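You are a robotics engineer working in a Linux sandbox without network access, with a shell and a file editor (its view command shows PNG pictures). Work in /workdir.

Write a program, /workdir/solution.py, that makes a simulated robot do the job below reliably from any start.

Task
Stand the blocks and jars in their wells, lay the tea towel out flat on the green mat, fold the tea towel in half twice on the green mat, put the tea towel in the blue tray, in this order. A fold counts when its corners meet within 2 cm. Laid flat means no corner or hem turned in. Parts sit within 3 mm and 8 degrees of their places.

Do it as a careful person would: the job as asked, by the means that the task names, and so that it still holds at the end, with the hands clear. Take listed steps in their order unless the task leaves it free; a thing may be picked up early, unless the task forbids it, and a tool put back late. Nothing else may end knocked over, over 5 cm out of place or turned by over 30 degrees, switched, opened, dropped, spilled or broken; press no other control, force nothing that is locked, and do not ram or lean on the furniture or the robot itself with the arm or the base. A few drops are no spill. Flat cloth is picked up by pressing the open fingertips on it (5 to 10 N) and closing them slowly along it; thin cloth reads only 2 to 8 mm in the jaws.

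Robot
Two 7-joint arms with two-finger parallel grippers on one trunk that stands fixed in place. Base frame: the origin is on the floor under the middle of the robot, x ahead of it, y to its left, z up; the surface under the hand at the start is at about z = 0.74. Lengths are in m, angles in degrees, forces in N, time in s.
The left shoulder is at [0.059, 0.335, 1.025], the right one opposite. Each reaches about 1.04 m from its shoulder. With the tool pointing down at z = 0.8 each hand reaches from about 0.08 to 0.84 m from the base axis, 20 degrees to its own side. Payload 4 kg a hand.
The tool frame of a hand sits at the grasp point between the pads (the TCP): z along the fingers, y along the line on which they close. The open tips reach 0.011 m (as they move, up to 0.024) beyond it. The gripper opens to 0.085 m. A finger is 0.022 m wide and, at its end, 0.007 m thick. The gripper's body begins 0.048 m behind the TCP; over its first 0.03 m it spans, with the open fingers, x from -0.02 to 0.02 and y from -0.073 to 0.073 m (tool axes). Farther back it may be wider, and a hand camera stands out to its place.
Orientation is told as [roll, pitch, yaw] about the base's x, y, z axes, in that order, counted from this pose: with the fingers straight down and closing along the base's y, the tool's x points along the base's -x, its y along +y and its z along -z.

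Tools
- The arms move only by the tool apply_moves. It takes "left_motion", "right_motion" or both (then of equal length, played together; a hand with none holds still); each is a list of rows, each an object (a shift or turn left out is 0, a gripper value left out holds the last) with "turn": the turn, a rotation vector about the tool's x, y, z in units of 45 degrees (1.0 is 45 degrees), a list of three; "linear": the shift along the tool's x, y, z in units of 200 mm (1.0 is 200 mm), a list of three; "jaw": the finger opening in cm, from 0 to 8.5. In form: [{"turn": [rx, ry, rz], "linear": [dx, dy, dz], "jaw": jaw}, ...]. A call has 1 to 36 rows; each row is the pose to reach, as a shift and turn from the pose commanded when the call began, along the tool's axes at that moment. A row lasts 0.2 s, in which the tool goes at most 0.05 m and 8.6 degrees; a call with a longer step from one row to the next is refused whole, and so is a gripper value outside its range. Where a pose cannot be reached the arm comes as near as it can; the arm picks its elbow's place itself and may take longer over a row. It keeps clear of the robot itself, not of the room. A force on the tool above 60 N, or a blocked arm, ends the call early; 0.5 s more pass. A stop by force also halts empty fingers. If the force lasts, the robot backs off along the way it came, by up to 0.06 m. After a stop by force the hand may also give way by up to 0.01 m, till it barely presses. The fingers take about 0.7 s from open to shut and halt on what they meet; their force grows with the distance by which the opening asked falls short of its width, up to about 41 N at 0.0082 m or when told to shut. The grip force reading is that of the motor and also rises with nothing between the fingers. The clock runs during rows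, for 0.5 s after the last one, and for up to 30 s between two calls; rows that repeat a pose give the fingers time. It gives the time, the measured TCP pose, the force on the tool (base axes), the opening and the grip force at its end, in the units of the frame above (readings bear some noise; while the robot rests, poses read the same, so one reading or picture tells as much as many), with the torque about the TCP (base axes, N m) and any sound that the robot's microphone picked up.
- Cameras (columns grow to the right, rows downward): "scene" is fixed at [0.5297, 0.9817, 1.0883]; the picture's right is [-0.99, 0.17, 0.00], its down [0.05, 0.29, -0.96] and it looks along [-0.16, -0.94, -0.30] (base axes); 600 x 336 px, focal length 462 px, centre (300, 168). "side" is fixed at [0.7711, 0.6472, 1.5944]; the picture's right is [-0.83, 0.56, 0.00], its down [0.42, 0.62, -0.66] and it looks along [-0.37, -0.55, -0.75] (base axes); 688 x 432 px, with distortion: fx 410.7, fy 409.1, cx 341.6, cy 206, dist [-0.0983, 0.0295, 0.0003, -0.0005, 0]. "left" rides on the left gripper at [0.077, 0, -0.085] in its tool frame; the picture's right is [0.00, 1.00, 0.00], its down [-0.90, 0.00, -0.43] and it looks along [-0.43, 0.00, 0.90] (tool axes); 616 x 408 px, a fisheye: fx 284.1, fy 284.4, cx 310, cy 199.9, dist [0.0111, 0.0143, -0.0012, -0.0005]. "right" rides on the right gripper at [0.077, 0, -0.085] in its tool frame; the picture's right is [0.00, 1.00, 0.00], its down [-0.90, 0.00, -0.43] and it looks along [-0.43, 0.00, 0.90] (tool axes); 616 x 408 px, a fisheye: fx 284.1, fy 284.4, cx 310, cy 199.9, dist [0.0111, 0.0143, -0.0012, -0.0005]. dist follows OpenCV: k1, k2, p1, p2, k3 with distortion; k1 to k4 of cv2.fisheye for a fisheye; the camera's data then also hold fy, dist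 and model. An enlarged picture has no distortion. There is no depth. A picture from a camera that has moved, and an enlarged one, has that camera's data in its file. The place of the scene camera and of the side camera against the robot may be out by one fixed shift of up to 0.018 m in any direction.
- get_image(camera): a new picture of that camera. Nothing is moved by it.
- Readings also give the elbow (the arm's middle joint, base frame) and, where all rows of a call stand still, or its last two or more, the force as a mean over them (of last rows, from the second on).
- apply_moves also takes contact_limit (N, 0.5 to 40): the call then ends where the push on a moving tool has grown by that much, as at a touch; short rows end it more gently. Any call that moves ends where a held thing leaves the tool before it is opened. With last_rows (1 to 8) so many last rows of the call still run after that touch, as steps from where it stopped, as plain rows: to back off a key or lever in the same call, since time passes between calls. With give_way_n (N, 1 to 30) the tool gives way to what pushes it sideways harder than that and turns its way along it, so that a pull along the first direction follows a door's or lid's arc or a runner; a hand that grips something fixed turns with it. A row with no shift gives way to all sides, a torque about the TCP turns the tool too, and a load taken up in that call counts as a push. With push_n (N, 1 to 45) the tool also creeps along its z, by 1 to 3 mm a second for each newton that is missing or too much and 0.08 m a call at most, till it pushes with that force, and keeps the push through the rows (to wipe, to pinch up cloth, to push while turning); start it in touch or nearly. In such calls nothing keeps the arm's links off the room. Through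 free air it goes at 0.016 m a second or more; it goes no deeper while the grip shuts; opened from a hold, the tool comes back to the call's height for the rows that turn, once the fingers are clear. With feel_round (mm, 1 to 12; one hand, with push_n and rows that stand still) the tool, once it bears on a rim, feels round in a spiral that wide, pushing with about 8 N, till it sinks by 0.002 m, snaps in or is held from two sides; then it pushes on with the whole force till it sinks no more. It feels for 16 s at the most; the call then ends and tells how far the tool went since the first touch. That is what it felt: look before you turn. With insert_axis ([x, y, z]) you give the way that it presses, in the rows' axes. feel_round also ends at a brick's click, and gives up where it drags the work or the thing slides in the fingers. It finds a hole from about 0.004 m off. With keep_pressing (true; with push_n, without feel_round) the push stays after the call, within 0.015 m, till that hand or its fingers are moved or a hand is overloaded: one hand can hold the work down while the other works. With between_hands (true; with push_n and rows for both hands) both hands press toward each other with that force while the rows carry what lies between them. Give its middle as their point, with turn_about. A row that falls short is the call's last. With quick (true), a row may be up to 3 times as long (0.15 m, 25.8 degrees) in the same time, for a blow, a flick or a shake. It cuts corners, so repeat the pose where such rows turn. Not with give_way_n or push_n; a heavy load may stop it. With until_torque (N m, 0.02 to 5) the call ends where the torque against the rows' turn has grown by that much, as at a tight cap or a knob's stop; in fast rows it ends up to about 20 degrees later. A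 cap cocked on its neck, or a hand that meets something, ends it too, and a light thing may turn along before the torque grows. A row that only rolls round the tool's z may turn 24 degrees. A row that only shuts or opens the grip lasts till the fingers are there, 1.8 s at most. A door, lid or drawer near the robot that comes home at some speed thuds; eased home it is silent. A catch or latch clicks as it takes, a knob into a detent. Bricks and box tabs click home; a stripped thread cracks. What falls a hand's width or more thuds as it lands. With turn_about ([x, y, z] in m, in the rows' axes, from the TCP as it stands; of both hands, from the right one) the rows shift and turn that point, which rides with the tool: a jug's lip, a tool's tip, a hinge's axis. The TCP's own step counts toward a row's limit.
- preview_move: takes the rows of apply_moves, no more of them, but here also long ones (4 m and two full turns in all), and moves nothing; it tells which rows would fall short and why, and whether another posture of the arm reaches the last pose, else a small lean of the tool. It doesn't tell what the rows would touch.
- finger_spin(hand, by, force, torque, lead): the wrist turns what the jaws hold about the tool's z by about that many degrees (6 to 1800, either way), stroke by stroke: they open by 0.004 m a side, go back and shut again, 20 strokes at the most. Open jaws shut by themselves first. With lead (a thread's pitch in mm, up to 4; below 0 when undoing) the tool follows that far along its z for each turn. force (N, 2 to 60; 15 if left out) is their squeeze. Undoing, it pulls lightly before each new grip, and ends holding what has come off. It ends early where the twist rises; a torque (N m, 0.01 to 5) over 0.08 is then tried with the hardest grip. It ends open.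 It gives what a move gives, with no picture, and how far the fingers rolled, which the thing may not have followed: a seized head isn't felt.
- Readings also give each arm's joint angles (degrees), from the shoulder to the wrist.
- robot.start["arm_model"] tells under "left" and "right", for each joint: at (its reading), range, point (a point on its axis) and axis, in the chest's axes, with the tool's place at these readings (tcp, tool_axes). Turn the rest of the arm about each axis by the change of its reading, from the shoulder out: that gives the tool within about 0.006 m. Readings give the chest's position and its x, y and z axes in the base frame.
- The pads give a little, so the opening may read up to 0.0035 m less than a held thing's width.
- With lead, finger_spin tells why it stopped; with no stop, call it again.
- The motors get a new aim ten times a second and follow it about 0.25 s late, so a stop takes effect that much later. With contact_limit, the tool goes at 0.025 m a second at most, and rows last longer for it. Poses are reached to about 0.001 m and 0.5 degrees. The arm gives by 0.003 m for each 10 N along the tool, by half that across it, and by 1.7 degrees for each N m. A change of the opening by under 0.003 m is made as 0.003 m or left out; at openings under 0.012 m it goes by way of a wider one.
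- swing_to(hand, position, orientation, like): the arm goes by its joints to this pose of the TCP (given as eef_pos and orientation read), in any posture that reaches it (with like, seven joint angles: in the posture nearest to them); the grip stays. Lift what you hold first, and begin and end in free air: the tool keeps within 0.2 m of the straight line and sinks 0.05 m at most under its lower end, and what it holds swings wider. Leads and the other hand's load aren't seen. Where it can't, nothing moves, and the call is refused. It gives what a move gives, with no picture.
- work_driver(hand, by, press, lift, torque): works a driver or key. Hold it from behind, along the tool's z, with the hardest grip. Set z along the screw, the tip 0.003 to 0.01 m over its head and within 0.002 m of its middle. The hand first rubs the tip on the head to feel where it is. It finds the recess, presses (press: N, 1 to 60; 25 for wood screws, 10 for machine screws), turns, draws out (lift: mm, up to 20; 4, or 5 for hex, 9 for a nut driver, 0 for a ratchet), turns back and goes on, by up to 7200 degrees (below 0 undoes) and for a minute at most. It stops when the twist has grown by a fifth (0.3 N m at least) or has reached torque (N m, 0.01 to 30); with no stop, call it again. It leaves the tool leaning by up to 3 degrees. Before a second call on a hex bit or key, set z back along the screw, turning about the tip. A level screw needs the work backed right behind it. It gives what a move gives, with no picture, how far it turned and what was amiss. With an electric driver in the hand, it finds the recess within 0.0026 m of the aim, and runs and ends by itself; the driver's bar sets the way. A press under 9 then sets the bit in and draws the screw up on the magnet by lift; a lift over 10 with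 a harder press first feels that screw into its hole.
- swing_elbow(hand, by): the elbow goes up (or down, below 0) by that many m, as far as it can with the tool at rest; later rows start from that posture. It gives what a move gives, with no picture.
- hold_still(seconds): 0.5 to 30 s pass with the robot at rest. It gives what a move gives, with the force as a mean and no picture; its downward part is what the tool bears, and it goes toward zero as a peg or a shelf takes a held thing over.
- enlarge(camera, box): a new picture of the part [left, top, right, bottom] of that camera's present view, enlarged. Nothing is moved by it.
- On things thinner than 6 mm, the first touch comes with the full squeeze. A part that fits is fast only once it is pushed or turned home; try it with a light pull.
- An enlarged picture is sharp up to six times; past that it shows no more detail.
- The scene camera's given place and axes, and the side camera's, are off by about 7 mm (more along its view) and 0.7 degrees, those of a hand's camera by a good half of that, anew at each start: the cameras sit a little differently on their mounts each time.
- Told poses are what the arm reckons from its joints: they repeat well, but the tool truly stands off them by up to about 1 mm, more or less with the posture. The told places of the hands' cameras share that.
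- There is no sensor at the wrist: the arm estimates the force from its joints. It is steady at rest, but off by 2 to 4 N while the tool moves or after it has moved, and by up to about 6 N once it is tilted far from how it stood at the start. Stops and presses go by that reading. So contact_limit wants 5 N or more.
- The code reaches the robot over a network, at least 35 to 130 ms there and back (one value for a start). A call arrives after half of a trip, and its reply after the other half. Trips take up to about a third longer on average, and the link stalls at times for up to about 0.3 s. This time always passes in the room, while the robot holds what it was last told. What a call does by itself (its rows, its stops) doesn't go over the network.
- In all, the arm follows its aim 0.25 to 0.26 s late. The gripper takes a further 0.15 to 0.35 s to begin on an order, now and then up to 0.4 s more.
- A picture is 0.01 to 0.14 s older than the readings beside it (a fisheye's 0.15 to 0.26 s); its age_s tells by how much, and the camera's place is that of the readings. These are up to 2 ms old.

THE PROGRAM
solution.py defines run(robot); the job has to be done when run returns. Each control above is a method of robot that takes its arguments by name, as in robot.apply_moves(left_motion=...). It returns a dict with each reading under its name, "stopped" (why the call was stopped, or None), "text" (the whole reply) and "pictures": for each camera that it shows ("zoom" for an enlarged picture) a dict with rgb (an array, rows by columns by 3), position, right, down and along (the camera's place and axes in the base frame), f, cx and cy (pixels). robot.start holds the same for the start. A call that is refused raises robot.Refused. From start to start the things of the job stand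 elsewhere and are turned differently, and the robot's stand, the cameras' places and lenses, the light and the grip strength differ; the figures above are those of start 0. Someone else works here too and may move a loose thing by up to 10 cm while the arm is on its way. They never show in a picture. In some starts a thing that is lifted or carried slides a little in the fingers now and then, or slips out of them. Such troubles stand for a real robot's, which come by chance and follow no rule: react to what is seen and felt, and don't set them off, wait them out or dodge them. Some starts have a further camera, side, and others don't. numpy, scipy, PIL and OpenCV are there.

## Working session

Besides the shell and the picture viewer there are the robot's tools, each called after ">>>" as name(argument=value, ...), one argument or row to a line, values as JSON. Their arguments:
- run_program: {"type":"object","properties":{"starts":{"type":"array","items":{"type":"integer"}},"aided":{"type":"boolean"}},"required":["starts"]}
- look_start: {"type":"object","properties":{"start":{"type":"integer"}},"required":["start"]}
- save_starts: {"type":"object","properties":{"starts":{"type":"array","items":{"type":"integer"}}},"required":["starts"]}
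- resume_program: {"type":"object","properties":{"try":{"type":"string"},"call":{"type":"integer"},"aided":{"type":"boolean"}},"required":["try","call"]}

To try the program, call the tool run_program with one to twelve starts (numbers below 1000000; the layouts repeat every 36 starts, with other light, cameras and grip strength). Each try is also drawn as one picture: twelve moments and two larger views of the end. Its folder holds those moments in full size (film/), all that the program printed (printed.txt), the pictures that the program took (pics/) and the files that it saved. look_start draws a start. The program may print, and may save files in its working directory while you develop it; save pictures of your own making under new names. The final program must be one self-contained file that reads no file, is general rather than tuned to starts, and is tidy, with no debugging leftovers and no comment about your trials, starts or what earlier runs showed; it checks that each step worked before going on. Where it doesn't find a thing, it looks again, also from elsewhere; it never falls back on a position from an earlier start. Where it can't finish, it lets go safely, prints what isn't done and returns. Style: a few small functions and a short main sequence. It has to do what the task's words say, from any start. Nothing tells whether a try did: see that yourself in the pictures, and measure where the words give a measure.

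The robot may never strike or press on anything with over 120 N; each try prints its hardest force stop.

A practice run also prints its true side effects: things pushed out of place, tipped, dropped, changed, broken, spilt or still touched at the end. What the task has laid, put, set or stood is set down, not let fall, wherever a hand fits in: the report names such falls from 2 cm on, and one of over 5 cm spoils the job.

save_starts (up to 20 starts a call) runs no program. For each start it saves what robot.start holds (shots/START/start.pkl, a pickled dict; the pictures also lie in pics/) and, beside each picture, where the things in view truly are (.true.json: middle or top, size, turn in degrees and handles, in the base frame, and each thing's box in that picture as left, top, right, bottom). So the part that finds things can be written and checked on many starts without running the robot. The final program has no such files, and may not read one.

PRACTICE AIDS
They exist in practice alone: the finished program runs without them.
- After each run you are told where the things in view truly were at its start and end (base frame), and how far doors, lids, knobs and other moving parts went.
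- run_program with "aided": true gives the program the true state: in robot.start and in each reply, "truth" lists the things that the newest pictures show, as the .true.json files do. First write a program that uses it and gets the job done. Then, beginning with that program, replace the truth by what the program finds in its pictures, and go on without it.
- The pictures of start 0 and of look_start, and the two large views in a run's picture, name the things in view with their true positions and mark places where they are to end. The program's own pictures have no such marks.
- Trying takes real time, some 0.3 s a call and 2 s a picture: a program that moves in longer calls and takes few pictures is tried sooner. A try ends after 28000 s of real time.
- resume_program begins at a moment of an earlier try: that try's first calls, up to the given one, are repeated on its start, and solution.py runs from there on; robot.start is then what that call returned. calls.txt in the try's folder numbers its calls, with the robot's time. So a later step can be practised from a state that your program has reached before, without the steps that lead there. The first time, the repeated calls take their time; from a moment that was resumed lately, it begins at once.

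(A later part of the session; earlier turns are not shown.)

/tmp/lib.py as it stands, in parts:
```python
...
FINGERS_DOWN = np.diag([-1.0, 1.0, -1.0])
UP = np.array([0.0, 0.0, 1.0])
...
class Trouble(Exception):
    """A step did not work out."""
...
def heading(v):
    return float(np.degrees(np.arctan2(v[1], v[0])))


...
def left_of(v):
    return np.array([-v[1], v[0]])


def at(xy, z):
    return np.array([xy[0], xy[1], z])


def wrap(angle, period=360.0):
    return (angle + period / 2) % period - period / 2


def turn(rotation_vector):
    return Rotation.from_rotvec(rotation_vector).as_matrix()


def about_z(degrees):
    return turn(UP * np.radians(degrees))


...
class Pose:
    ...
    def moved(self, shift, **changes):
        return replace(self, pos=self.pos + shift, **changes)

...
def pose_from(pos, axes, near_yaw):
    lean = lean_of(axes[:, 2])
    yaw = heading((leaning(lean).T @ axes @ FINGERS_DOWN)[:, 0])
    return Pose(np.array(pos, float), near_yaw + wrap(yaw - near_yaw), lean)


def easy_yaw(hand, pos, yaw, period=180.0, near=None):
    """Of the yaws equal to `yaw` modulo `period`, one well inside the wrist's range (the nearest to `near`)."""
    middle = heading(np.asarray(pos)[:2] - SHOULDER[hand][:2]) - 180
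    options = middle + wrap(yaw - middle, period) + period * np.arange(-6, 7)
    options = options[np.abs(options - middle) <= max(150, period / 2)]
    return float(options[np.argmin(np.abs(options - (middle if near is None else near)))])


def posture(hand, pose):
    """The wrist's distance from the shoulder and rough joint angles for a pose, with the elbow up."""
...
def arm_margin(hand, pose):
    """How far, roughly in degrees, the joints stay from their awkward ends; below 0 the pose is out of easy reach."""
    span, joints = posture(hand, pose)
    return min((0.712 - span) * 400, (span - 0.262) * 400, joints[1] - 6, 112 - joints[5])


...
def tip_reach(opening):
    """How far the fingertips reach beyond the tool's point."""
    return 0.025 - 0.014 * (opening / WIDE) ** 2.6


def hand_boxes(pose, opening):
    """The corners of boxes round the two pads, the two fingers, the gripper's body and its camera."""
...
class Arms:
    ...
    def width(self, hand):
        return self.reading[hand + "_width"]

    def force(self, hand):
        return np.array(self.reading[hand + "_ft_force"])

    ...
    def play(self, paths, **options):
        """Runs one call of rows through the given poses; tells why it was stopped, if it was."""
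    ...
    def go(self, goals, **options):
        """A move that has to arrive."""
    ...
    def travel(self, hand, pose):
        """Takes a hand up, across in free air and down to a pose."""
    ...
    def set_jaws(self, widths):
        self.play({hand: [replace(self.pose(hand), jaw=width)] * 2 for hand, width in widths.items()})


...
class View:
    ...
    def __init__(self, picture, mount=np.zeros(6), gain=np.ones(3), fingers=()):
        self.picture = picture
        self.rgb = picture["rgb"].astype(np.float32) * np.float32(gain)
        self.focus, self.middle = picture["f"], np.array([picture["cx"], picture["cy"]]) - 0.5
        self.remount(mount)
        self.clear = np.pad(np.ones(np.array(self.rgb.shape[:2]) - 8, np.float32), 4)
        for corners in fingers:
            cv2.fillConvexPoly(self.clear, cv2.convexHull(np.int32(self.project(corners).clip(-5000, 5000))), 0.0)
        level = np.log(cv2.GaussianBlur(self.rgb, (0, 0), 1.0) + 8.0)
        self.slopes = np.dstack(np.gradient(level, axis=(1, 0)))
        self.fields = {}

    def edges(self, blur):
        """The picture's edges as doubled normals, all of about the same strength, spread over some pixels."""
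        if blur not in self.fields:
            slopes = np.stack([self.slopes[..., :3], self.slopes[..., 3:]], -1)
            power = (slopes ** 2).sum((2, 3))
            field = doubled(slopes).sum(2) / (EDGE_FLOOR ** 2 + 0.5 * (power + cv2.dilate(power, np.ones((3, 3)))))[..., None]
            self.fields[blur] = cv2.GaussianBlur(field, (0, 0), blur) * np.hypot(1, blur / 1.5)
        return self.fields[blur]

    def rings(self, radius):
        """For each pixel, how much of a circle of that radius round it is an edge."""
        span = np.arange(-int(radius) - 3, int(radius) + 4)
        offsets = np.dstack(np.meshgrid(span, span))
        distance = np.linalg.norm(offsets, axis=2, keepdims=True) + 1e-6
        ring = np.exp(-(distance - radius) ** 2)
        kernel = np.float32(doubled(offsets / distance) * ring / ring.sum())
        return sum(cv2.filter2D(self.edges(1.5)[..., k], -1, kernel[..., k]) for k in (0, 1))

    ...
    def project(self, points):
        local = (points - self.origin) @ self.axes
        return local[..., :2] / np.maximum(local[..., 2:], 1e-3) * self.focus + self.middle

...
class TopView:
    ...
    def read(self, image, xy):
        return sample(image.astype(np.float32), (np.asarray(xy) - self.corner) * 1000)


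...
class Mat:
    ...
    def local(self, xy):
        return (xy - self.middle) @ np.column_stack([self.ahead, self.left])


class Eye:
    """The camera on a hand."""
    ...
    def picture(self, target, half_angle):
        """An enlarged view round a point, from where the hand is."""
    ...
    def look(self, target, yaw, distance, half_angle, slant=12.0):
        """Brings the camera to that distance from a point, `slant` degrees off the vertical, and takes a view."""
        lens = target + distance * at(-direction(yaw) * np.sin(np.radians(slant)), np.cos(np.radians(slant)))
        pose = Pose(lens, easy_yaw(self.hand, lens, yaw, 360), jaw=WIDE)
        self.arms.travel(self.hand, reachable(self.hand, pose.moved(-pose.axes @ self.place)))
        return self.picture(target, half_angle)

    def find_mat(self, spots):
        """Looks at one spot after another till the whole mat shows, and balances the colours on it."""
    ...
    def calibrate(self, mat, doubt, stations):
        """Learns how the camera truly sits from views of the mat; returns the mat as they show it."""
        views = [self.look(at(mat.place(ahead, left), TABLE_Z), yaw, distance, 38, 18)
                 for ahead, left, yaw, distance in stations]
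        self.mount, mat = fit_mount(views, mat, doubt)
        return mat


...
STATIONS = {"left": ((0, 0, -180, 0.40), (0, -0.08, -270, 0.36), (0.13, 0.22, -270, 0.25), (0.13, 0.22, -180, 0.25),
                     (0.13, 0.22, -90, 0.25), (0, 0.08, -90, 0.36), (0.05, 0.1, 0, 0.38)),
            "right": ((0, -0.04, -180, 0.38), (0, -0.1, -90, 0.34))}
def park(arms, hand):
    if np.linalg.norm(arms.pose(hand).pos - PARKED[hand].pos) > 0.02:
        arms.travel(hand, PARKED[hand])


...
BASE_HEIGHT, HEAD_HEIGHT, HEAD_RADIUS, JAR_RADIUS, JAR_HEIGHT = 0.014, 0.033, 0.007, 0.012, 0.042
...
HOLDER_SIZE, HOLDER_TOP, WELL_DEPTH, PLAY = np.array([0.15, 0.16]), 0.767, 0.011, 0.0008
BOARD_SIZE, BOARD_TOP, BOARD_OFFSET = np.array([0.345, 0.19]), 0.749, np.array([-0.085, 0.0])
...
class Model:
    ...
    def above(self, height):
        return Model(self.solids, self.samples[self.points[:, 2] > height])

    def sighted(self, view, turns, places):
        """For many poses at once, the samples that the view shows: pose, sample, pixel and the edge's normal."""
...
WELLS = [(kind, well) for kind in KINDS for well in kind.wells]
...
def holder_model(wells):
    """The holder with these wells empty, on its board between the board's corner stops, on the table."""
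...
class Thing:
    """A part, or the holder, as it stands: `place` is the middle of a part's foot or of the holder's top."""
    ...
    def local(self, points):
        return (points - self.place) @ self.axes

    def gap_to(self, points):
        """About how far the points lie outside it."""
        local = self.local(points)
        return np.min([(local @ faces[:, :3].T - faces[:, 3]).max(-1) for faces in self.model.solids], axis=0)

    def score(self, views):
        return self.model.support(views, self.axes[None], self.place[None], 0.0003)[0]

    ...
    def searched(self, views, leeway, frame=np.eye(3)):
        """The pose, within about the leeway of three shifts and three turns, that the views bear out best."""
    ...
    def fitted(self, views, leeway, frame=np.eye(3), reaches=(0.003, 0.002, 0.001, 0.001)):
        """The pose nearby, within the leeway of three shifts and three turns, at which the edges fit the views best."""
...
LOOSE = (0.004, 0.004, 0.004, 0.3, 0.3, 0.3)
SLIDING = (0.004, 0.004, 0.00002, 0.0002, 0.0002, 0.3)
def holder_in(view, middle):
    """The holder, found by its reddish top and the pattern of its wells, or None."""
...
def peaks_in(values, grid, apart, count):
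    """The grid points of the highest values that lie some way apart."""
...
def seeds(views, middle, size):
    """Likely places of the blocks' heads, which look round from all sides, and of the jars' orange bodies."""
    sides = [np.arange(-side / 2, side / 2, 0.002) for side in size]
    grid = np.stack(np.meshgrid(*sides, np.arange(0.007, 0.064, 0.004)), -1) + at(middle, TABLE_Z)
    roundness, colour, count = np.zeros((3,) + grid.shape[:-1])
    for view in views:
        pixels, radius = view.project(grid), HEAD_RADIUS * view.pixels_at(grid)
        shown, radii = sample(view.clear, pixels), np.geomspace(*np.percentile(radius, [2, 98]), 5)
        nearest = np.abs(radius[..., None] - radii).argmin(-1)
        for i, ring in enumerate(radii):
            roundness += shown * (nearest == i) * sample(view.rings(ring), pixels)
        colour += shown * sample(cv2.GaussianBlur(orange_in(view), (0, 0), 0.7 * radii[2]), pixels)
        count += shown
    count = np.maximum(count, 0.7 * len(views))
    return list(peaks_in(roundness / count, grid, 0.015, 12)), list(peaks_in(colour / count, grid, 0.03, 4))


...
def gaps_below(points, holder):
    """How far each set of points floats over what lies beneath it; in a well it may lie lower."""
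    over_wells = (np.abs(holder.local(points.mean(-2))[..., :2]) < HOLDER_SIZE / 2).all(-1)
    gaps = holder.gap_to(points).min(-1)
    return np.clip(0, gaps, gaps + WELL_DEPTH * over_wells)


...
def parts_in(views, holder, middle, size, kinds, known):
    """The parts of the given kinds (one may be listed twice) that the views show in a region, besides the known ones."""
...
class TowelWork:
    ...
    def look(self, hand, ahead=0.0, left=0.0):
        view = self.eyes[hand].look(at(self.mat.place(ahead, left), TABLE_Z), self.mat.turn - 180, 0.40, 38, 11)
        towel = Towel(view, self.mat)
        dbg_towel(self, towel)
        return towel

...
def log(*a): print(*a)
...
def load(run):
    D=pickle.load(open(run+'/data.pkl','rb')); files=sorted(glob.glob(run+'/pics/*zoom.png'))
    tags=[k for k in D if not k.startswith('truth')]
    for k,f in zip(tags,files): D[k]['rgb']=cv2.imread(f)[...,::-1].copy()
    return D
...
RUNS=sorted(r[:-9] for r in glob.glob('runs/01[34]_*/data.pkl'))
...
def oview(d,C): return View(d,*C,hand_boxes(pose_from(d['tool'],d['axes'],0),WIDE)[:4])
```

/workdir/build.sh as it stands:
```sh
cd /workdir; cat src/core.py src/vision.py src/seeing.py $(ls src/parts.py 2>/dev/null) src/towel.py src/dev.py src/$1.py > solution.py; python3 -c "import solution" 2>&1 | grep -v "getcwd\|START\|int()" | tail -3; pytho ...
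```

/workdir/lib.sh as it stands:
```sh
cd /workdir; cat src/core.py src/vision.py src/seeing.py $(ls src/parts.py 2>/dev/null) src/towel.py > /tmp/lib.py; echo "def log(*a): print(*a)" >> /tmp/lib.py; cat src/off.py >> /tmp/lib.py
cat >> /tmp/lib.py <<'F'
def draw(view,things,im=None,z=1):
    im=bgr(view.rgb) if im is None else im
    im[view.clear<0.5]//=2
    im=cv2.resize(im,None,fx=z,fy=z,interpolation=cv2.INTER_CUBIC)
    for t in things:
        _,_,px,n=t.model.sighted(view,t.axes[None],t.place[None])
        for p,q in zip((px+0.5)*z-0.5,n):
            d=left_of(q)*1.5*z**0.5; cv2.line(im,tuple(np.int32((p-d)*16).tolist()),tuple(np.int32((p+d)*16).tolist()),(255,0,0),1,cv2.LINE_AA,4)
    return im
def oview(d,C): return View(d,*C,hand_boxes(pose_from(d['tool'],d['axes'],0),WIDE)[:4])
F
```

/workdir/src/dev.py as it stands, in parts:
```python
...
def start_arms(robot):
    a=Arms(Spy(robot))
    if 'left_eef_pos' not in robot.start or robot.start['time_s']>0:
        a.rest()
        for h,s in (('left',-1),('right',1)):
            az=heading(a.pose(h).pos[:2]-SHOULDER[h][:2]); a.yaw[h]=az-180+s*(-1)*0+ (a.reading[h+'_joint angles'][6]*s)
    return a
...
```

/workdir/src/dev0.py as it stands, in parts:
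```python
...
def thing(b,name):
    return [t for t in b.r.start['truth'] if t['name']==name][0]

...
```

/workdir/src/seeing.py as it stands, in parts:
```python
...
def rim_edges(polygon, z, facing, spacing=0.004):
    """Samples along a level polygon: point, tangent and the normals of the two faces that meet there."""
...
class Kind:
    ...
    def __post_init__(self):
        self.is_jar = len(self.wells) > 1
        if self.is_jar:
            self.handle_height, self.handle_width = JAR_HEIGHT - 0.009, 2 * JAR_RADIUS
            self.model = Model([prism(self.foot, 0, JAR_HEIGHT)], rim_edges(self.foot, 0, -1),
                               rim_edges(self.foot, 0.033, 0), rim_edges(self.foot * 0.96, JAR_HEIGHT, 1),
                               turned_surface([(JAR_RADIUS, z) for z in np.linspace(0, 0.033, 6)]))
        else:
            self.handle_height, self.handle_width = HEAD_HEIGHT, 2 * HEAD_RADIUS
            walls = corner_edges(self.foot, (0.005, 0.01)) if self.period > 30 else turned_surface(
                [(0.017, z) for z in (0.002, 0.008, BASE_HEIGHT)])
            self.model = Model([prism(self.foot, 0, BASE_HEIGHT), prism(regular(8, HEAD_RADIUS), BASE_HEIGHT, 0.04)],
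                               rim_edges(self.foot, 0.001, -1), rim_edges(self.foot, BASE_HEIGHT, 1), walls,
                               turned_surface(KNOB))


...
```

```bash
cd /workdir; python3 - <<'F'
s=open('src/vision.py').read()
s=s.replace('''        for corners in fingers:
            cv2.fillConvexPoly(self.clear, cv2.convexHull(np.int32(self.project(corners).clip(-5000, 5000))), 0.0)
''','''        for corners in fingers:
            self.hide(corners)
''')
s=s.replace('''    def edges(self, blur):
''','''    def hide(self, points):
        """Marks what lies behind the points' hull as not to be seen."""
        cv2.fillConvexPoly(self.clear, cv2.convexHull(np.int32(self.project(points).clip(-5000, 5000))), 0.0)

    def edges(self, blur):
''')
s=s.replace('''        span = np.arange(-int(radius) - 3, int(radius) + 4)
''','''        span = np.arange(-int(radius) - 3, int(radius) + 4)
        edges = self.edges(round(max(radius / 4, 3)) / 2)
''').replace("cv2.filter2D(self.edges(1.5)[..., k]","cv2.filter2D(edges[..., k]")
open('src/vision.py','w').write(s)
s=open('src/seeing.py').read()
s=s.replace('''    return list(peaks_in(roundness / count, grid, 0.015, 12)), list(peaks_in(colour / count, grid, 0.03, 4))''',
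'''    many = round(40 * size[0])
    return list(peaks_in(roundness / count, grid, 0.015, many)), list(peaks_in(colour / count, grid, 0.03, many // 3))''')
open('src/seeing.py','w').write(s)
F
cat > src/parts.py <<'F'


# ---------------------------------------------------------------- handling the parts

HAND = "left"
CARRY_Z = 0.865
PITCHES = [0] + [way * pitch for pitch in (10, 20, 30, 45, 55, 65, 90, 110) for way in (1, -1)]
PAD_SPOTS = ((0, 0.012), (0, 0.008), (0.004, 0.007), (-0.004, 0.007))
BOX_BLEND = np.array([np.kron(np.kron([1 - a, a], [1 - b, b]), [1 - c, c]) for a, b, c in product(np.linspace(0, 1, 6), repeat=3)])
IN_HAND = (0.002, 0.001, 0.002, 0.01, 0.08, 0.08)
SEARCH_SPOTS = ((-0.16, 0), (-0.16, 0), (-0.17, -0.13), (-0.17, 0.13), (0, 0), (-0.02, -0.17), (-0.02, 0.17), (0.15, 0))


@dataclass
class Grip:
    """The tool's axes and point in the frame of the part that it holds."""
    kind: Kind
    axes: np.ndarray
    point: np.ndarray

    @staticmethod
    def between(pose, part):
        return Grip(part.kind, part.axes.T @ pose.axes, part.local(pose.pos))

    @property
    def opening(self):
        return self.kind.handle_width + 0.016

    def pose_on(self, part):
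        pose = pose_from(part.point(self.point), part.axes @ self.axes, 0.0)
        return replace(pose, yaw=easy_yaw(HAND, pose.pos, pose.yaw, 360))

    def part_in(self, pose):
        axes = pose.axes @ self.axes.T
        return Thing(self.kind.model, axes, pose.pos - axes @ self.point, self.kind)

    def strain(self, part, obstacles):
        """How awkward this grip on the part is for the arm and how tight for the hand; infinite if it is no good."""
        pose = self.pose_on(part)
        margin = min(arm_margin(HAND, pose), arm_margin(HAND, replace(pose, pos=at(pose.pos, CARRY_Z))))
        wrist = abs(posture(HAND, pose)[1][6]) + np.linalg.norm(pose.lean)
        if margin < 0 or wrist > 150:
            return np.inf
        hand = (BOX_BLEND @ hand_boxes(pose, self.opening)).reshape(-1, 3)
        room = min(thing.gap_to(hand).min() for thing in obstacles)
        return np.inf if room < 0.0025 else 3000 * max(0.008 - room, 0) + max(10 - margin, 0) + 0.05 * wrist


def grips_on(part, pitches):
    """Ways to hold a part by its head or its lid, each with how far it is from the best hold."""
    kind = part.kind
    for spin, pitch, (aside, depth) in product(heading(part.axes[2]) + np.arange(0, 360, 15), pitches, PAD_SPOTS):
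        axes = about_z(spin) @ FINGERS_DOWN @ turn(np.radians([0, pitch, 0]))
        point = kind.handle_height * UP - axes @ [aside, 0, tip_reach(kind.handle_width) - depth]
        yield abs(pitch) + 3000 * (abs(aside) + 0.012 - depth), Grip(kind, axes, point)


def best_move(part, goals, most_pitch, obstacles):
    """The easiest grip that takes the part to one of the goals, and that goal; None if there is none."""
    best, least = None, np.inf
    for cost, grip in sorted(grips_on(part, [pitch for pitch in PITCHES if abs(pitch) <= most_pitch]), key=lambda pair: pair[0]):
        if cost < least:
            cost += grip.strain(part, obstacles)
        for goal in goals:
            if cost < least and cost + grip.strain(goal, obstacles) < least:
                best, least = (grip, goal), cost + grip.strain(goal, obstacles)
    return best


def raised(thing, height):
    return replace(thing, place=thing.place + height * UP)


class PartsWork:
    def __init__(self, arms, eye, mat):
        self.arms, self.eye = arms, eye
        self.holder = self.find_holder(mat)
        self.filled, self.loose = [], []

    @property
    def empty(self):
        return [(kind, well) for kind, well in WELLS if well not in [well for _, well in self.filled]]

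    @property
    def seated(self):
        return [self.seat(kind, well) for kind, well in self.filled]

    def seat(self, kind, well, spin=0.0):
        return Thing(kind.model, self.holder.axes @ about_z(spin), self.holder.point(at(well, -WELL_DEPTH)), kind)

    def views(self, target, distance, half_angle, yaws=(-90, -180, -270)):
        """Views of a point from several sides, beginning with the side that the hand is nearest to."""
        yaws = yaws[::-1] if self.arms.yaw[HAND] < np.mean(yaws) else yaws
        return [self.eye.look(target, yaw, distance, half_angle, 21) for yaw in yaws]

    def find_holder(self, mat):
        for ahead, left in ((0.05, 0.38), (-0.1, 0.38), (0.15, 0.45)):
            spot = at(mat.place(ahead, left), HOLDER_TOP)
            holder = holder_in(self.eye.look(spot, -180, 0.3, 32, 18), spot)
            if holder:
                return holder.fitted(self.views(holder.place, 0.24, 27), SLIDING)
        raise Trouble("the holder was not found")

    def survey(self, spot):
        target = self.holder.point(at(spot, 0))
        views = self.views(target, 0.29, 33, (0, -90, -180, -270))
        self.loose = parts_in(views, self.holder, target, (0.28, 0.34), [kind for kind, _ in self.empty], self.seated)
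        dbg_parts(self, 'survey', self.loose, views)

    def inspect(self, place):
        """The part near a place, from close by."""
        views = self.views(place, 0.245, 16)
        parts = parts_in(views, self.holder, place, (0.08, 0.08), [kind for kind, _ in self.empty], self.seated)
        dbg_parts(self, 'inspect', parts, views)
        part = min(parts, key=lambda part: np.linalg.norm(part.middle - place), default=None)
        if part is None or part.score(views) < 0.27:
            raise Trouble("a part is not where it was seen")
        upright = replace(part, axes=about_z(heading(part.axes[:, 0])))
        gap = gaps_below(upright.point(upright.model.points), self.holder)
        if part.tilt < 7 and abs(gap) < 0.003:
            return raised(upright, -gap).fitted(views, SLIDING, reaches=(0.002, 0.001))
        return part.fitted(views, LOOSE, reaches=(0.001, 0.001))

    def plan(self, part):
        """A grip and a goal: the well if that can be done in one go, or else a handier pose on the board."""
        kind, obstacles = part.kind, [self.holder, *self.loose, *self.seated]
        well = next(well for other, well in self.empty if other is kind)
        spots = [self.holder.point([x, y, BOARD_TOP - HOLDER_TOP]) for x in (-0.15, -0.2) for y in (0, 0.04, -0.04)]
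        spot = max(spots, key=lambda spot: min([0.07] + [np.linalg.norm(other.middle - spot) for other in self.loose]))
        standing = [Thing(kind.model, about_z(spin), spot, kind) for spin in range(0, 360, 30)]
        lying = [Thing(kind.model, about_z(way - heading(part.axes[:, 2])) @ part.axes, spot, kind) for way in (90, -90)]
        lying = [raised(goal, BOARD_TOP - goal.point(kind.model.points)[:, 2].min()) for goal in lying if part.tilt > 60]
        seats = [self.seat(kind, well, spin) for spin in np.arange(0, 360, kind.period)]
        for goals, most_pitch in ((seats, 30), (standing, 65), (lying, 110)):
            move = best_move(part, goals, most_pitch, obstacles)
            if move:
                log('PLAN', kind.name, most_pitch, *[(round(p.yaw), p.lean.round().tolist()) for p in (move[0].pose_on(part), move[0].pose_on(move[1]))])
                return *move, well if goals is seats else None
        raise Trouble(f"no way was found to move the {kind.name}")

    def pick(self, part, grip):
        """Takes hold of a part; gives the grip as it came out."""
        pose = replace(grip.pose_on(part), jaw=grip.opening)
        self.arms.travel(HAND, pose.moved(-0.035 * pose.axes[:, 2]))
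        view = self.eye.picture(part.middle, 18)
        part = part.fitted([view], (0.003, 0.003, 0.0001, 0.003, 0.003, 0.05))
        dbg_parts(self, 'hover', [part], [view])
        if part.score([view]) < 0.25:
            raise Trouble(f"the {part.kind.name} has moved")
        pose = grip.pose_on(part)
        self.arms.go({HAND: pose.moved(-0.025 * pose.axes[:, 2])})
        self.arms.go({HAND: pose}, step=0.005, contact_limit=8)
        self.arms.set_jaws({HAND: 0.0})
        if not -0.005 < self.arms.width(HAND) - part.kind.handle_width < 0.002:
            raise Trouble(f"the {part.kind.name} is not in the fingers")
        return Grip.between(self.arms.pose(HAND), part)

    def carry(self, grip, goal):
        """Takes the held part up, across and down to a pose."""
        here, there = self.arms.pose(HAND), grip.pose_on(goal)
        self.arms.go({HAND: [replace(here, pos=at(here.pos, CARRY_Z)), replace(there, pos=at(there.pos, CARRY_Z)), there]},
                     step=0.025)

    def regard(self, grip, with_holder):
        """Sees how the part now sits in the fingers, and where the holder is from here; gives the true grip."""
        tool = self.arms.pose(HAND)
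        held = grip.part_in(tool)
        view = self.eye.picture(held.place, 24)
        held = held.searched([view], IN_HAND, tool.axes).fitted([view], IN_HAND, tool.axes, (0.0015, 0.001, 0.0006))
        dbg_parts(self, 'held', [held], [view], grip.part_in(tool))
        if held.score([view]) < 0.2:
            raise Trouble(f"the {held.kind.name} is out of place in the fingers")
        if with_holder:
            for part in [held, *self.seated]:
                view.hide(part.point(part.model.points * 1.1))
            was = self.holder
            self.holder = replace(self.holder, model=holder_model(self.empty)).fitted([view], SLIDING, reaches=(0.002, 0.001, 0.0006))
            log('holder', (self.holder.place - was.place) * 1000, heading(self.holder.axes[:, 0]), self.holder.score([view]))
        return Grip.between(tool, held)

    def lower(self, grip, goal, height):
        """Lowers the held part from that height till it bears on something; gives how far it is from its goal."""
        self.arms.go({HAND: grip.pose_on(raised(goal, height))})
        self.arms.move({HAND: grip.pose_on(raised(goal, height - 0.001))})
        self.arms.move({HAND: grip.pose_on(raised(goal, -0.003))}, step=0.002, contact_limit=6)
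        log('lowered', (grip.part_in(self.arms.pose(HAND)).place - goal.place) * 1000, self.arms.force(HAND))
        return grip.part_in(self.arms.pose(HAND)).place[2] - goal.place[2]

    def insert(self, grip, goal, well):
        spin = heading((self.holder.axes.T @ goal.axes)[:, 0])
        self.carry(grip, raised(goal, WELL_DEPTH + 0.015))
        for attempt in range(4):
            grip = self.regard(grip, True)
            goal = self.seat(grip.kind, well, spin)
            short = self.lower(grip, goal, WELL_DEPTH + 0.004)
            if short > 0.004 and attempt:
                here = self.arms.pose(HAND)
                self.arms.play({HAND: [here] * 2}, push_n=8, feel_round=3, insert_axis=(here.axes.T @ -UP).tolist())
                short = grip.part_in(self.arms.pose(HAND)).place[2] - goal.place[2]
            if short < 0.004:
                return self.filled.append((grip.kind, well))
            self.arms.go({HAND: grip.pose_on(raised(goal, WELL_DEPTH + 0.015))}, step=0.01)
        raise Trouble(f"the {grip.kind.name} does not go into its well")

    def set_down(self, grip, goal):
        self.carry(grip, raised(goal, 0.02))
        self.lower(self.regard(grip, False), goal, 0.008)

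    def let_go(self, opening):
        self.arms.move({HAND: self.arms.pose(HAND).moved(0.001 * UP)})
        self.arms.set_jaws({HAND: opening})
        here = self.arms.pose(HAND)
        self.arms.go({HAND: here.moved(-0.03 * here.axes[:, 2])}, step=0.015)

    def put_back(self, grip, part):
        """After a mishap, sets what is still in the fingers down where it came from."""
        if 0.005 < self.arms.width(HAND) < grip.opening - 0.008:
            self.carry(grip, raised(part, 0.012))
            self.lower(grip, part, 0.01)
        self.let_go(grip.opening)

    def put_away(self, place):
        """Takes the part near a place to its well, by way of the board if it has to be turned first."""
        for _ in range(4):
            part = self.inspect(place)
            grip, goal, well = self.plan(part)
            try:
                grip = self.pick(part, grip)
                self.insert(grip, goal, well) if well else self.set_down(grip, goal)
            except Trouble:
                self.put_back(grip, part)
                raise
            self.let_go(grip.opening)
            if well:
                return
            place = goal.middle

    def check_wells(self):
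        """Keeps as filled the wells in which their parts are seen to sit."""
        views = self.views(self.holder.place, 0.25, 24)
        self.holder = replace(self.holder, model=holder_model([])).fitted(views, SLIDING)
        for kind, well in list(self.filled):
            seat = replace(self.seat(kind, well), model=kind.model.above(WELL_DEPTH + 0.002))
            seen = seat.fitted(views, LOOSE)
            log('WELL', kind.name, (seen.place - seat.place) * 1000, seen.tilt, seen.score(views))
            if seen.score(views) < 0.2 or np.linalg.norm(seen.place - seat.place) > 0.004 or seen.tilt > 8:
                self.filled.remove((kind, well))
        dbg_parts(self, 'wells', self.seated, views)

    def fill_wells(self):
        spots = list(SEARCH_SPOTS) * 2
        while spots:
            self.survey(spots.pop(0))
            self.loose.sort(key=lambda part: (part.tilt > 45, -part.place[0]))
            while self.loose:
                try:
                    self.put_away(self.loose.pop(0).middle)
                except Trouble as trouble:
                    print(f"Trying again: {trouble}.")
                    log('TROUBLE', trouble)
            if not self.empty:
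                self.check_wells()
            if not self.empty:
                return
        raise Trouble("not in a well: " + ", ".join(kind.name for kind, _ in self.empty))
F
cat >> src/dev.py <<'F'
def draw_things(view,things):
    im=np.clip(view.rgb,0,255).astype(np.uint8)[...,::-1].copy(); im[view.clear<0.5]//=2
    for t in things:
        _,_,px,n=t.model.sighted(view,t.axes[None],t.place[None])
        for p,q in zip(px,n):
            d=left_of(q)*2; cv2.line(im,tuple(np.int32((p-d)*16).tolist()),tuple(np.int32((p+d)*16).tolist()),(255,0,0),1,cv2.LINE_AA,4)
    return im
def dbg_parts(w,tag,parts,views,prior=None):
    n=w.arms.robot.n; cv2.imwrite('p%03d_%s.jpg'%(n,tag),np.hstack([cv2.resize(draw_things(v,parts),(616,616)) for v in views]))
    T=[t for t in w.arms.robot.last.get('truth',[]) if 'ink' in t['name'] or t['name'].endswith('block')]
    pickle.dump(dict(views=[({k:v for k,v in x.picture.items() if k!='rgb'},) for x in views],mount=w.eye.mount,gain=w.eye.gain,tool=w.arms.pose(HAND).__dict__,width=w.arms.width(HAND),parts=[(p.kind.name,p.axes,p.place) for p in parts],holder=(w.holder.axes,w.holder.place),truth=T),open('p%03d_%s.pkl'%(n,tag),'wb'))
    if tag=='wells': return
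    if not parts: log(tag,n,'nothing')
    for p in parts:
        c=p.point([-0.0057*(p.kind.period==120)*-1,0,0.021 if p.kind.is_jar else 0.02]); s='%s %d %s tilt %.0f sc %.2f'%(tag,n,p.kind.name[:5],p.tilt,p.score(views))
        if T:
            q=min(T,key=lambda t:np.linalg.norm(t['centre']-c))
            s+=' | %s tilt %d d %s yaw %.1f'%(q['name'][:5],q['tilt'],((c-q['centre'])*1000).round(1).tolist(),wrap(heading(p.axes[:,0])-q['yaw'],30))
        if prior: A=w.arms.pose(HAND).axes; s+=' | slid %s %s'%((A.T@(p.point(UP*HEAD_HEIGHT)-prior.point(UP*HEAD_HEIGHT))*1000).round(1).tolist(),np.degrees(A.T@Rotation.from_matrix(p.axes@prior.axes.T).as_rotvec()).round(1).tolist())
        log(s)
F
cat > src/e6.py <<'F'
START=int(os.getcwd().split('start')[-1]); VAR={'inset':0.029, 'across':0}
def run(robot):
    arms=start_arms(robot); eye=Eye(arms,'left')
    try:
        park(arms,'right')
        mat=eye.calibrate(eye.find_mat([(0.5, 0.1), (0.45, 0.4), (0.45, -0.15)]), 0.02, STATIONS["left"])
        global SEARCH_SPOTS; SEARCH_SPOTS=SEARCH_SPOTS[:1]
        PartsWork(arms,eye,mat).fill_wells()
    except Exception as e:
        import traceback; log(traceback.format_exc()[-700:])
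F
./build.sh e6; bash lib.sh; cat > /tmp/b.py <<'F'
import sys; sys.path[:0]=['/workdir','/tmp']
from lib import *
import lib
for r in RUNS[int(sys.argv[1])::2]:
    D=load(r); C=pickle.load(open(r+'/cal.pkl','rb'))
    T=D['truth']; m=[t for t in T if 'green' in t['name']][0]['top']
    holder=Thing(holder_model(WELLS),np.eye(3),np.array([m[0]+0.095,m[1]+0.375,HOLDER_TOP]))
    V=[oview(D[k],C['L']) for k in ('B0','B1','B2','B3')]
    P=parts_in(V,holder,holder.point([-0.16,0,0])[:2],(0.28,0.34),[k for k,_ in WELLS],[])
    w=PartsWork.__new__(PartsWork); w.holder=holder; w.filled=[]; w.loose=sorted(P,key=lambda part: (part.tilt > 45, -part.place[0])); print(r,m[0])
    while w.loose:
        p=w.loose.pop(0); t=time.time(); print('  x %.2f tilt %.0f'%(p.place[0],p.tilt),end=' ')
        try:
            g,goal,well=w.plan(p); print('     %.1fs'%(time.time()-t)) if time.time()-t>2 else 0
            if well: w.filled.append((p.kind,well))
        except Trouble as e: print(e)
F
export OMP_NUM_THREADS=1; python3 /tmp/b.py 0 > /tmp/o0 2>&1 & python3 /tmp/b.py 1 > /tmp/o1 2>&1; wait; cat /tmp/o0 /tmp/o1 | grep -v "tilt [0-7] .*\[-\?[0-9].0, -\?[0-9].0\]).*\[-\?0.0, -\?0.0\])" | cut -c1-110
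```

```text
  File "<string>", line 1, in <module>
    import solution
  File "/workdir/solution.py", line 1568, in <module>
runs/013_start0 0.503
runs/013_start4 0.403
  x 0.27 tilt 1 PLAN three-sided block 30 (-171, [-10.0, -0.0]) (-176, [-10.0, -1.0])
  x 0.24 tilt 3 PLAN square block 30 (-139, [-9.0, -5.0]) (-208, [-9.0, 5.0])
  x 0.35 tilt 90 PLAN ink jar 110 (-268, [-0.0, 0.0]) (-90, [-0.0, -0.0])
runs/014_start10 0.553
  x 0.48 tilt 18 PLAN six-sided block 30 (-144, [2.0, -18.0]) (-147, [0.0, 0.0])
runs/014_start2 0.553
  x 0.49 tilt 19 PLAN six-sided block 30 (-151, [-0.0, -19.0]) (-167, [0.0, 0.0])
  x 0.40 tilt 20 PLAN square block 30 (-154, [-2.0, -20.0]) (-216, [0.0, 0.0])
runs/014_start26 0.553
  x 0.37 tilt 11 PLAN ink jar 30 (-139, [11.0, -4.0]) (-169, [0.0, 0.0])
  x 0.57 tilt 85 no way was found to move the oblong block
runs/014_start6 0.503
  x 0.35 tilt 13 PLAN square block 30 (-156, [3.0, 1.0]) (-177, [-10.0, -1.0])
  x 0.42 tilt 89 PLAN three-sided block 110 (-232, [1.0, -1.0]) (-90, [0.0, 1.0])
runs/013_start1 0.403
  x 0.33 tilt 21 PLAN six-sided block 30 (-124, [-1.0, -21.0]) (-156, [0.0, 0.0])
  x 0.25 tilt 5 PLAN three-sided block 30 (-156, [-8.0, 0.0]) (-180, [-10.0, -0.0])
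  x 0.23 tilt 37 PLAN square block 30 (-73, [41.0, -6.0]) (-175, [-20.0, -2.0])
runs/013_start5 0.453
  x 0.30 tilt 89 no way was found to move the three-sided block
runs/014_start12 0.453
  x 0.40 tilt 25 PLAN six-sided block 30 (-133, [1.0, -25.0]) (-172, [0.0, 0.0])
  x 0.28 tilt 33 PLAN square block 30 (-119, [29.0, -16.0]) (-180, [0.0, 0.0])
runs/014_start21 0.603
  x 0.46 tilt 18 PLAN three-sided block 30 (-136, [0.0, 18.0]) (-171, [0.0, 0.0])
  x 0.45 tilt 4 PLAN ink jar 30 (-152, [12.0, 6.0]) (-160, [9.0, 3.0])
  x 0.49 tilt 90 PLAN ink jar 65 (-92, [-1.0, -25.0]) (-119, [31.0, 57.0])
runs/014_start29 0.553
  x 0.38 tilt 16 PLAN square block 30 (-154, [16.0, 3.0]) (-137, [0.0, 0.0])
  x 0.43 tilt 79 PLAN ink jar 30 (-94, [4.0, 59.0]) (-267, [-1.0, 20.0])
```

```bash
cd /workdir; python3 - <<'F'
s=open('src/parts.py').read()
s=s.replace("PAD_SPOTS = ((0, 0.012), (0, 0.008), (0.004, 0.007), (-0.004, 0.007))","PAD_SPOTS = ((0, 0.012), (0, 0.008), (0.004, 0.007), (-0.004, 0.007), (0.0055, 0.0055), (-0.0055, 0.0055))")
s=s.replace('''        upright = replace(part, axes=about_z(heading(part.axes[:, 0])))
        gap = gaps_below(upright.point(upright.model.points), self.holder)
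        if part.tilt < 7 and abs(gap) < 0.003:
            return raised(upright, -gap).fitted(views, SLIDING, reaches=(0.002, 0.001))
        return part.fitted(views, LOOSE, reaches=(0.001, 0.001))
''','''        part = part.fitted(views, LOOSE, reaches=(0.001, 0.001))
        dbg_parts(self, 'loose', [part], views)
        if part.tilt < 6:
            part = replace(part, axes=about_z(heading(part.axes[:, 0])))
        gap = gaps_below(part.point(part.model.points), self.holder)
        return raised(part, -np.clip(gap, -0.003, 0.003)).fitted(views, SLIDING, reaches=(0.002, 0.001))
''').replace("        dbg_parts(self, 'inspect', parts, views)\n","")
open('src/parts.py','w').write(s)
s=open('src/seeing.py').read()
s=s.replace("rim_edges(self.foot, 0.001, -1)","rim_edges(self.foot, 0, -1)")
open('src/seeing.py','w').write(s)
F
./build.sh e6
```

```text
  File "<string>", line 1, in <module>
    import solution
  File "/workdir/solution.py", line 1568, in <module>
```

>>> run_program(
  starts=[0,1,5,21],
  aided=true,
)

```text
start 0: the program ran to its end; ended at 603 s after 276 calls; force stops 0; side effects: none; picture: runs/020_start0/film.png
truly, at the start (base frame, m): round printing block middle [0.477, 0.361, 0.769], turned 76.0 degrees; square printing block middle [0.401, 0.518, 0.769], turned 77.0 degrees; oblong printing block middle [0.473, 0.445, 0.769], turned -82.0 degrees; three-sided printing block middle [0.382, 0.391, 0.769], turned -40.0 degrees; six-sided printing block middle [0.463, 0.507, 0.769], turned -78.0 degrees; ink jar middle [0.418, 0.445, 0.77], turned -90.0 degrees; ink jar middle [0.371, 0.456, 0.77], turned -80.0 degrees; tea towel middle [0.538, 0.082, 0.761], its own corners [[0.566, -0.049, 0.741], [0.603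, 0.098, 0.741], [0.464, 0.17, 0.741], [0.493, 0.039, 0.741]], 24% lying open; green mat top [0.503, 0.07, 0.74], turned -90.0 degrees; linen tray top [0.437, -0.334, 0.744], turned -88.0 degrees; printing set board middle [0.513, 0.445, 0.748], turned -90.0 degrees; printing block holder middle [0.598, 0.445, 0.758], turned -90.0 degrees
truly, at the end (base frame, m): round printing block middle [0.475, 0.362, 0.769], turned 74.0 degrees; square printing block middle [0.546, 0.444, 0.779], turned 90.0 degrees; oblong printing block middle [0.555, 0.392, 0.78], turned -91.0 degrees; three-sided printing block middle [0.602, 0.489, 0.775], turned -90.0 degrees; six-sided printing block middle [0.601, 0.436, 0.775], turned -89.0 degrees; ink jar middle [0.65, 0.409, 0.776], turned -92.0 degrees; ink jar middle [0.649, 0.474, 0.776], turned -109.0 degrees; tea towel middle [0.538, 0.082, 0.761], its own corners [[0.566, -0.049, 0.741], [0.603, 0.098, 0.741], [0.464, 0.17, 0.741], [0.493, 0.039, 0.741]], 24% lying open; green mat top [0.503, 0.07, 0.74], turned -90.0 degrees; linen tray top [0.437, -0.334, 0.744], turned -88.0 degrees; printing block holder middle [0.599, 0.444, 0.758], turned -90.0 degrees; printing set board middle [0.513, 0.445, 0.748], turned -90.0 degrees; blue tray middle [0.437, -0.334, 0.755], turned -88.0 degrees
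Trying again: the round block is not in the fingers.
Trying again: the oblong block is not in the fingers.
Trying again: the six-sided block is not in the fingers.
Trying again: the round block is not in the fingers.

start 1: the program ran to its end; ended at 569 s after 276 calls; force stops 0; side effects: none; picture: runs/020_start1/film.png
truly, at the start (base frame, m): round printing block middle [0.368, 0.435, 0.769], turned -90.0 degrees; square printing block middle [0.224, 0.579, 0.764], turned 111.0 degrees; oblong printing block middle [0.315, 0.454, 0.769], turned -106.0 degrees; three-sided printing block middle [0.251, 0.422, 0.769], turned 173.0 degrees; six-sided printing block middle [0.335, 0.606, 0.764], turned -56.0 degrees; ink jar middle [0.349, 0.543, 0.77], turned -133.0 degrees; ink jar middle [0.272, 0.51, 0.77], turned 5.0 degrees; tea towel middle [0.428, 0.127, 0.759], its own corners [[0.486, -0.002, 0.741], [0.491, 0.15, 0.742], [0.338, 0.188, 0.741], [0.368, 0.06, 0.745]], 25% lying open; green mat top [0.403, 0.12, 0.74], turned -90.0 degrees; linen tray top [0.331, -0.222, 0.744], turned -93.0 degrees; printing block holder middle [0.498, 0.495, 0.758], turned -90.0 degrees; printing set board middle [0.413, 0.495, 0.748], turned -90.0 degrees; blue tray middle [0.331, -0.222, 0.755], turned -93.0 degrees
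truly, at the end (base frame, m): round printing block middle [0.451, 0.547, 0.775], turned -79.0 degrees; square printing block middle [0.451, 0.496, 0.775], turned 90.0 degrees; oblong printing block middle [0.457, 0.444, 0.775], turned -90.0 degrees; three-sided printing block middle [0.493, 0.535, 0.775], turned 150.0 degrees; six-sided printing block middle [0.5, 0.488, 0.775], turned -91.0 degrees; ink jar middle [0.549, 0.526, 0.776], turned -150.0 degrees; ink jar middle [0.55, 0.46, 0.776], turned -22.0 degrees; tea towel middle [0.428, 0.127, 0.759], its own corners [[0.486, -0.002, 0.741], [0.491, 0.15, 0.742], [0.338, 0.188, 0.741], [0.368, 0.06, 0.745]], 25% lying open; green mat top [0.403, 0.12, 0.74], turned -90.0 degrees; linen tray top [0.331, -0.222, 0.744], turned -93.0 degrees; printing block holder middle [0.499, 0.495, 0.758], turned -90.0 degrees; printing set board middle [0.413, 0.495, 0.748], turned -90.0 degrees; blue tray middle [0.331, -0.222, 0.755], turned -93.0 degrees; purple t-shirt middle [0.41, -0.78, 0.762], its own corners (two of the hem, then the upper outer ends) [[0.359, -0.803, 0.743], [0.414, -0.774, 0.742], [0.442, -0.842, 0.741], [0.366, -0.665, 0.741]], the middle of its top edge [0.455, -0.745, 0.742], 22% lying open
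Trying again: the round block is not in the fingers.
Trying again: the three-sided block has moved.
Trying again: the square block is not in the fingers.

start 5: the program ran to its end; ended at 563 s after 262 calls; force stops 0; side effects: none; picture: runs/020_start5/film.png
truly, at the start (base frame, m): round printing block middle [0.396, 0.359, 0.769], turned -44.0 degrees; square printing block middle [0.299, 0.51, 0.769], turned 18.0 degrees; oblong printing block middle [0.366, 0.459, 0.769], turned 166.0 degrees; three-sided printing block middle [0.299, 0.304, 0.757], turned -6.0 degrees; six-sided printing block middle [0.364, 0.52, 0.769], turned -21.0 degrees; ink jar middle [0.432, 0.5, 0.77], turned -25.0 degrees; ink jar middle [0.315, 0.445, 0.77], turned -90.0 degrees; tea towel middle [0.496, 0.106, 0.759], its own corners [[0.502, -0.041, 0.741], [0.563, 0.095, 0.741], [0.438, 0.203, 0.741], [0.43, 0.088, 0.741]], 25% lying open; green mat top [0.453, 0.07, 0.74], turned -90.0 degrees; linen tray top [0.383, -0.333, 0.744], turned -89.0 degrees; printing block holder middle [0.548, 0.445, 0.758], turned -90.0 degrees; printing set board middle [0.463, 0.445, 0.748], turned -90.0 degrees
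truly, at the end (base frame, m): round printing block middle [0.497, 0.498, 0.775], turned -29.0 degrees; square printing block middle [0.499, 0.446, 0.775], turned 0.0 degrees; oblong printing block middle [0.504, 0.394, 0.775], turned 89.0 degrees; three-sided printing block middle [0.301, 0.314, 0.757], turned -13.0 degrees; six-sided printing block middle [0.548, 0.438, 0.775], turned -30.0 degrees; ink jar middle [0.596, 0.476, 0.776], turned -51.0 degrees; ink jar middle [0.596, 0.411, 0.776], turned -99.0 degrees; tea towel middle [0.496, 0.106, 0.759], its own corners [[0.502, -0.041, 0.741], [0.563, 0.095, 0.741], [0.438, 0.203, 0.741], [0.43, 0.088, 0.741]], 25% lying open; green mat top [0.453, 0.07, 0.74], turned -90.0 degrees; linen tray top [0.383, -0.333, 0.744], turned -89.0 degrees; blue tray middle [0.383, -0.333, 0.755], turned -89.0 degrees; printing set board middle [0.461, 0.446, 0.748], turned -90.0 degrees; printing block holder middle [0.546, 0.446, 0.758], turned -90.0 degrees
Trying again: the square block is not in the fingers.
Trying again: the arm did not arrive (fell short).
Trying again: the arm did not arrive (fell short).

start 21: the program ran to its end; ended at 555 s after 255 calls; force stops 0; side effects: none; picture: runs/020_start21/film.png
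truly, at the start (base frame, m): round printing block middle [0.568, 0.485, 0.769], turned -90.0 degrees; square printing block middle [0.512, 0.585, 0.769], turned 87.0 degrees; oblong printing block middle [0.573, 0.545, 0.769], turned -82.0 degrees; three-sided printing block middle [0.461, 0.44, 0.767], turned -54.0 degrees; six-sided printing block middle [0.575, 0.593, 0.769], turned 27.0 degrees; ink jar middle [0.495, 0.661, 0.752], turned -2.0 degrees; ink jar middle [0.45, 0.551, 0.77], turned 56.0 degrees; tea towel middle [0.679, 0.187, 0.76], its own corners [[0.734, 0.057, 0.741], [0.743, 0.19, 0.742], [0.584, 0.252, 0.741], [0.664, 0.104, 0.785]], 23% lying open; green mat top [0.603, 0.17, 0.74], turned -90.0 degrees; linen tray top [0.533, -0.201, 0.744], turned -90.0 degrees; printing set board middle [0.613, 0.545, 0.748], turned -90.0 degrees; printing block holder middle [0.698, 0.545, 0.758], turned -90.0 degrees; blue tray middle [0.533, -0.201, 0.755], turned -90.0 degrees
truly, at the end (base frame, m): round printing block middle [0.651, 0.596, 0.775], turned -78.0 degrees; square printing block middle [0.651, 0.544, 0.775], turned 89.0 degrees; oblong printing block middle [0.656, 0.493, 0.775], turned -90.0 degrees; three-sided printing block middle [0.435, 0.352, 0.748], turned 129.0 degrees; six-sided printing block middle [0.701, 0.537, 0.775], turned 30.0 degrees; ink jar middle [0.749, 0.51, 0.776], turned -59.0 degrees; ink jar middle [0.749, 0.574, 0.776], turned 43.0 degrees; tea towel middle [0.679, 0.187, 0.76], its own corners [[0.734, 0.057, 0.741], [0.743, 0.19, 0.742], [0.584, 0.252, 0.741], [0.664, 0.104, 0.785]], 23% lying open; green mat top [0.603, 0.17, 0.74], turned -90.0 degrees; linen tray top [0.533, -0.201, 0.744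], turned -90.0 degrees; printing block holder middle [0.699, 0.544, 0.758], turned -90.0 degrees; printing set board middle [0.613, 0.545, 0.748], turned -90.0 degrees; blue tray middle [0.533, -0.201, 0.755], turned -90.0 degrees; purple t-shirt middle [0.61, -0.73, 0.762], its own corners (two of the hem, then the upper outer ends) [[0.559, -0.753, 0.743], [0.614, -0.724, 0.742], [0.642, -0.792, 0.741], [0.566, -0.615, 0.741]], the middle of its top edge [0.655, -0.695, 0.742], 22% lying open
Trying again: the square block is not in the fingers.
Trying again: the three-sided block has moved.
Trying again: a part is not where it was seen.
```

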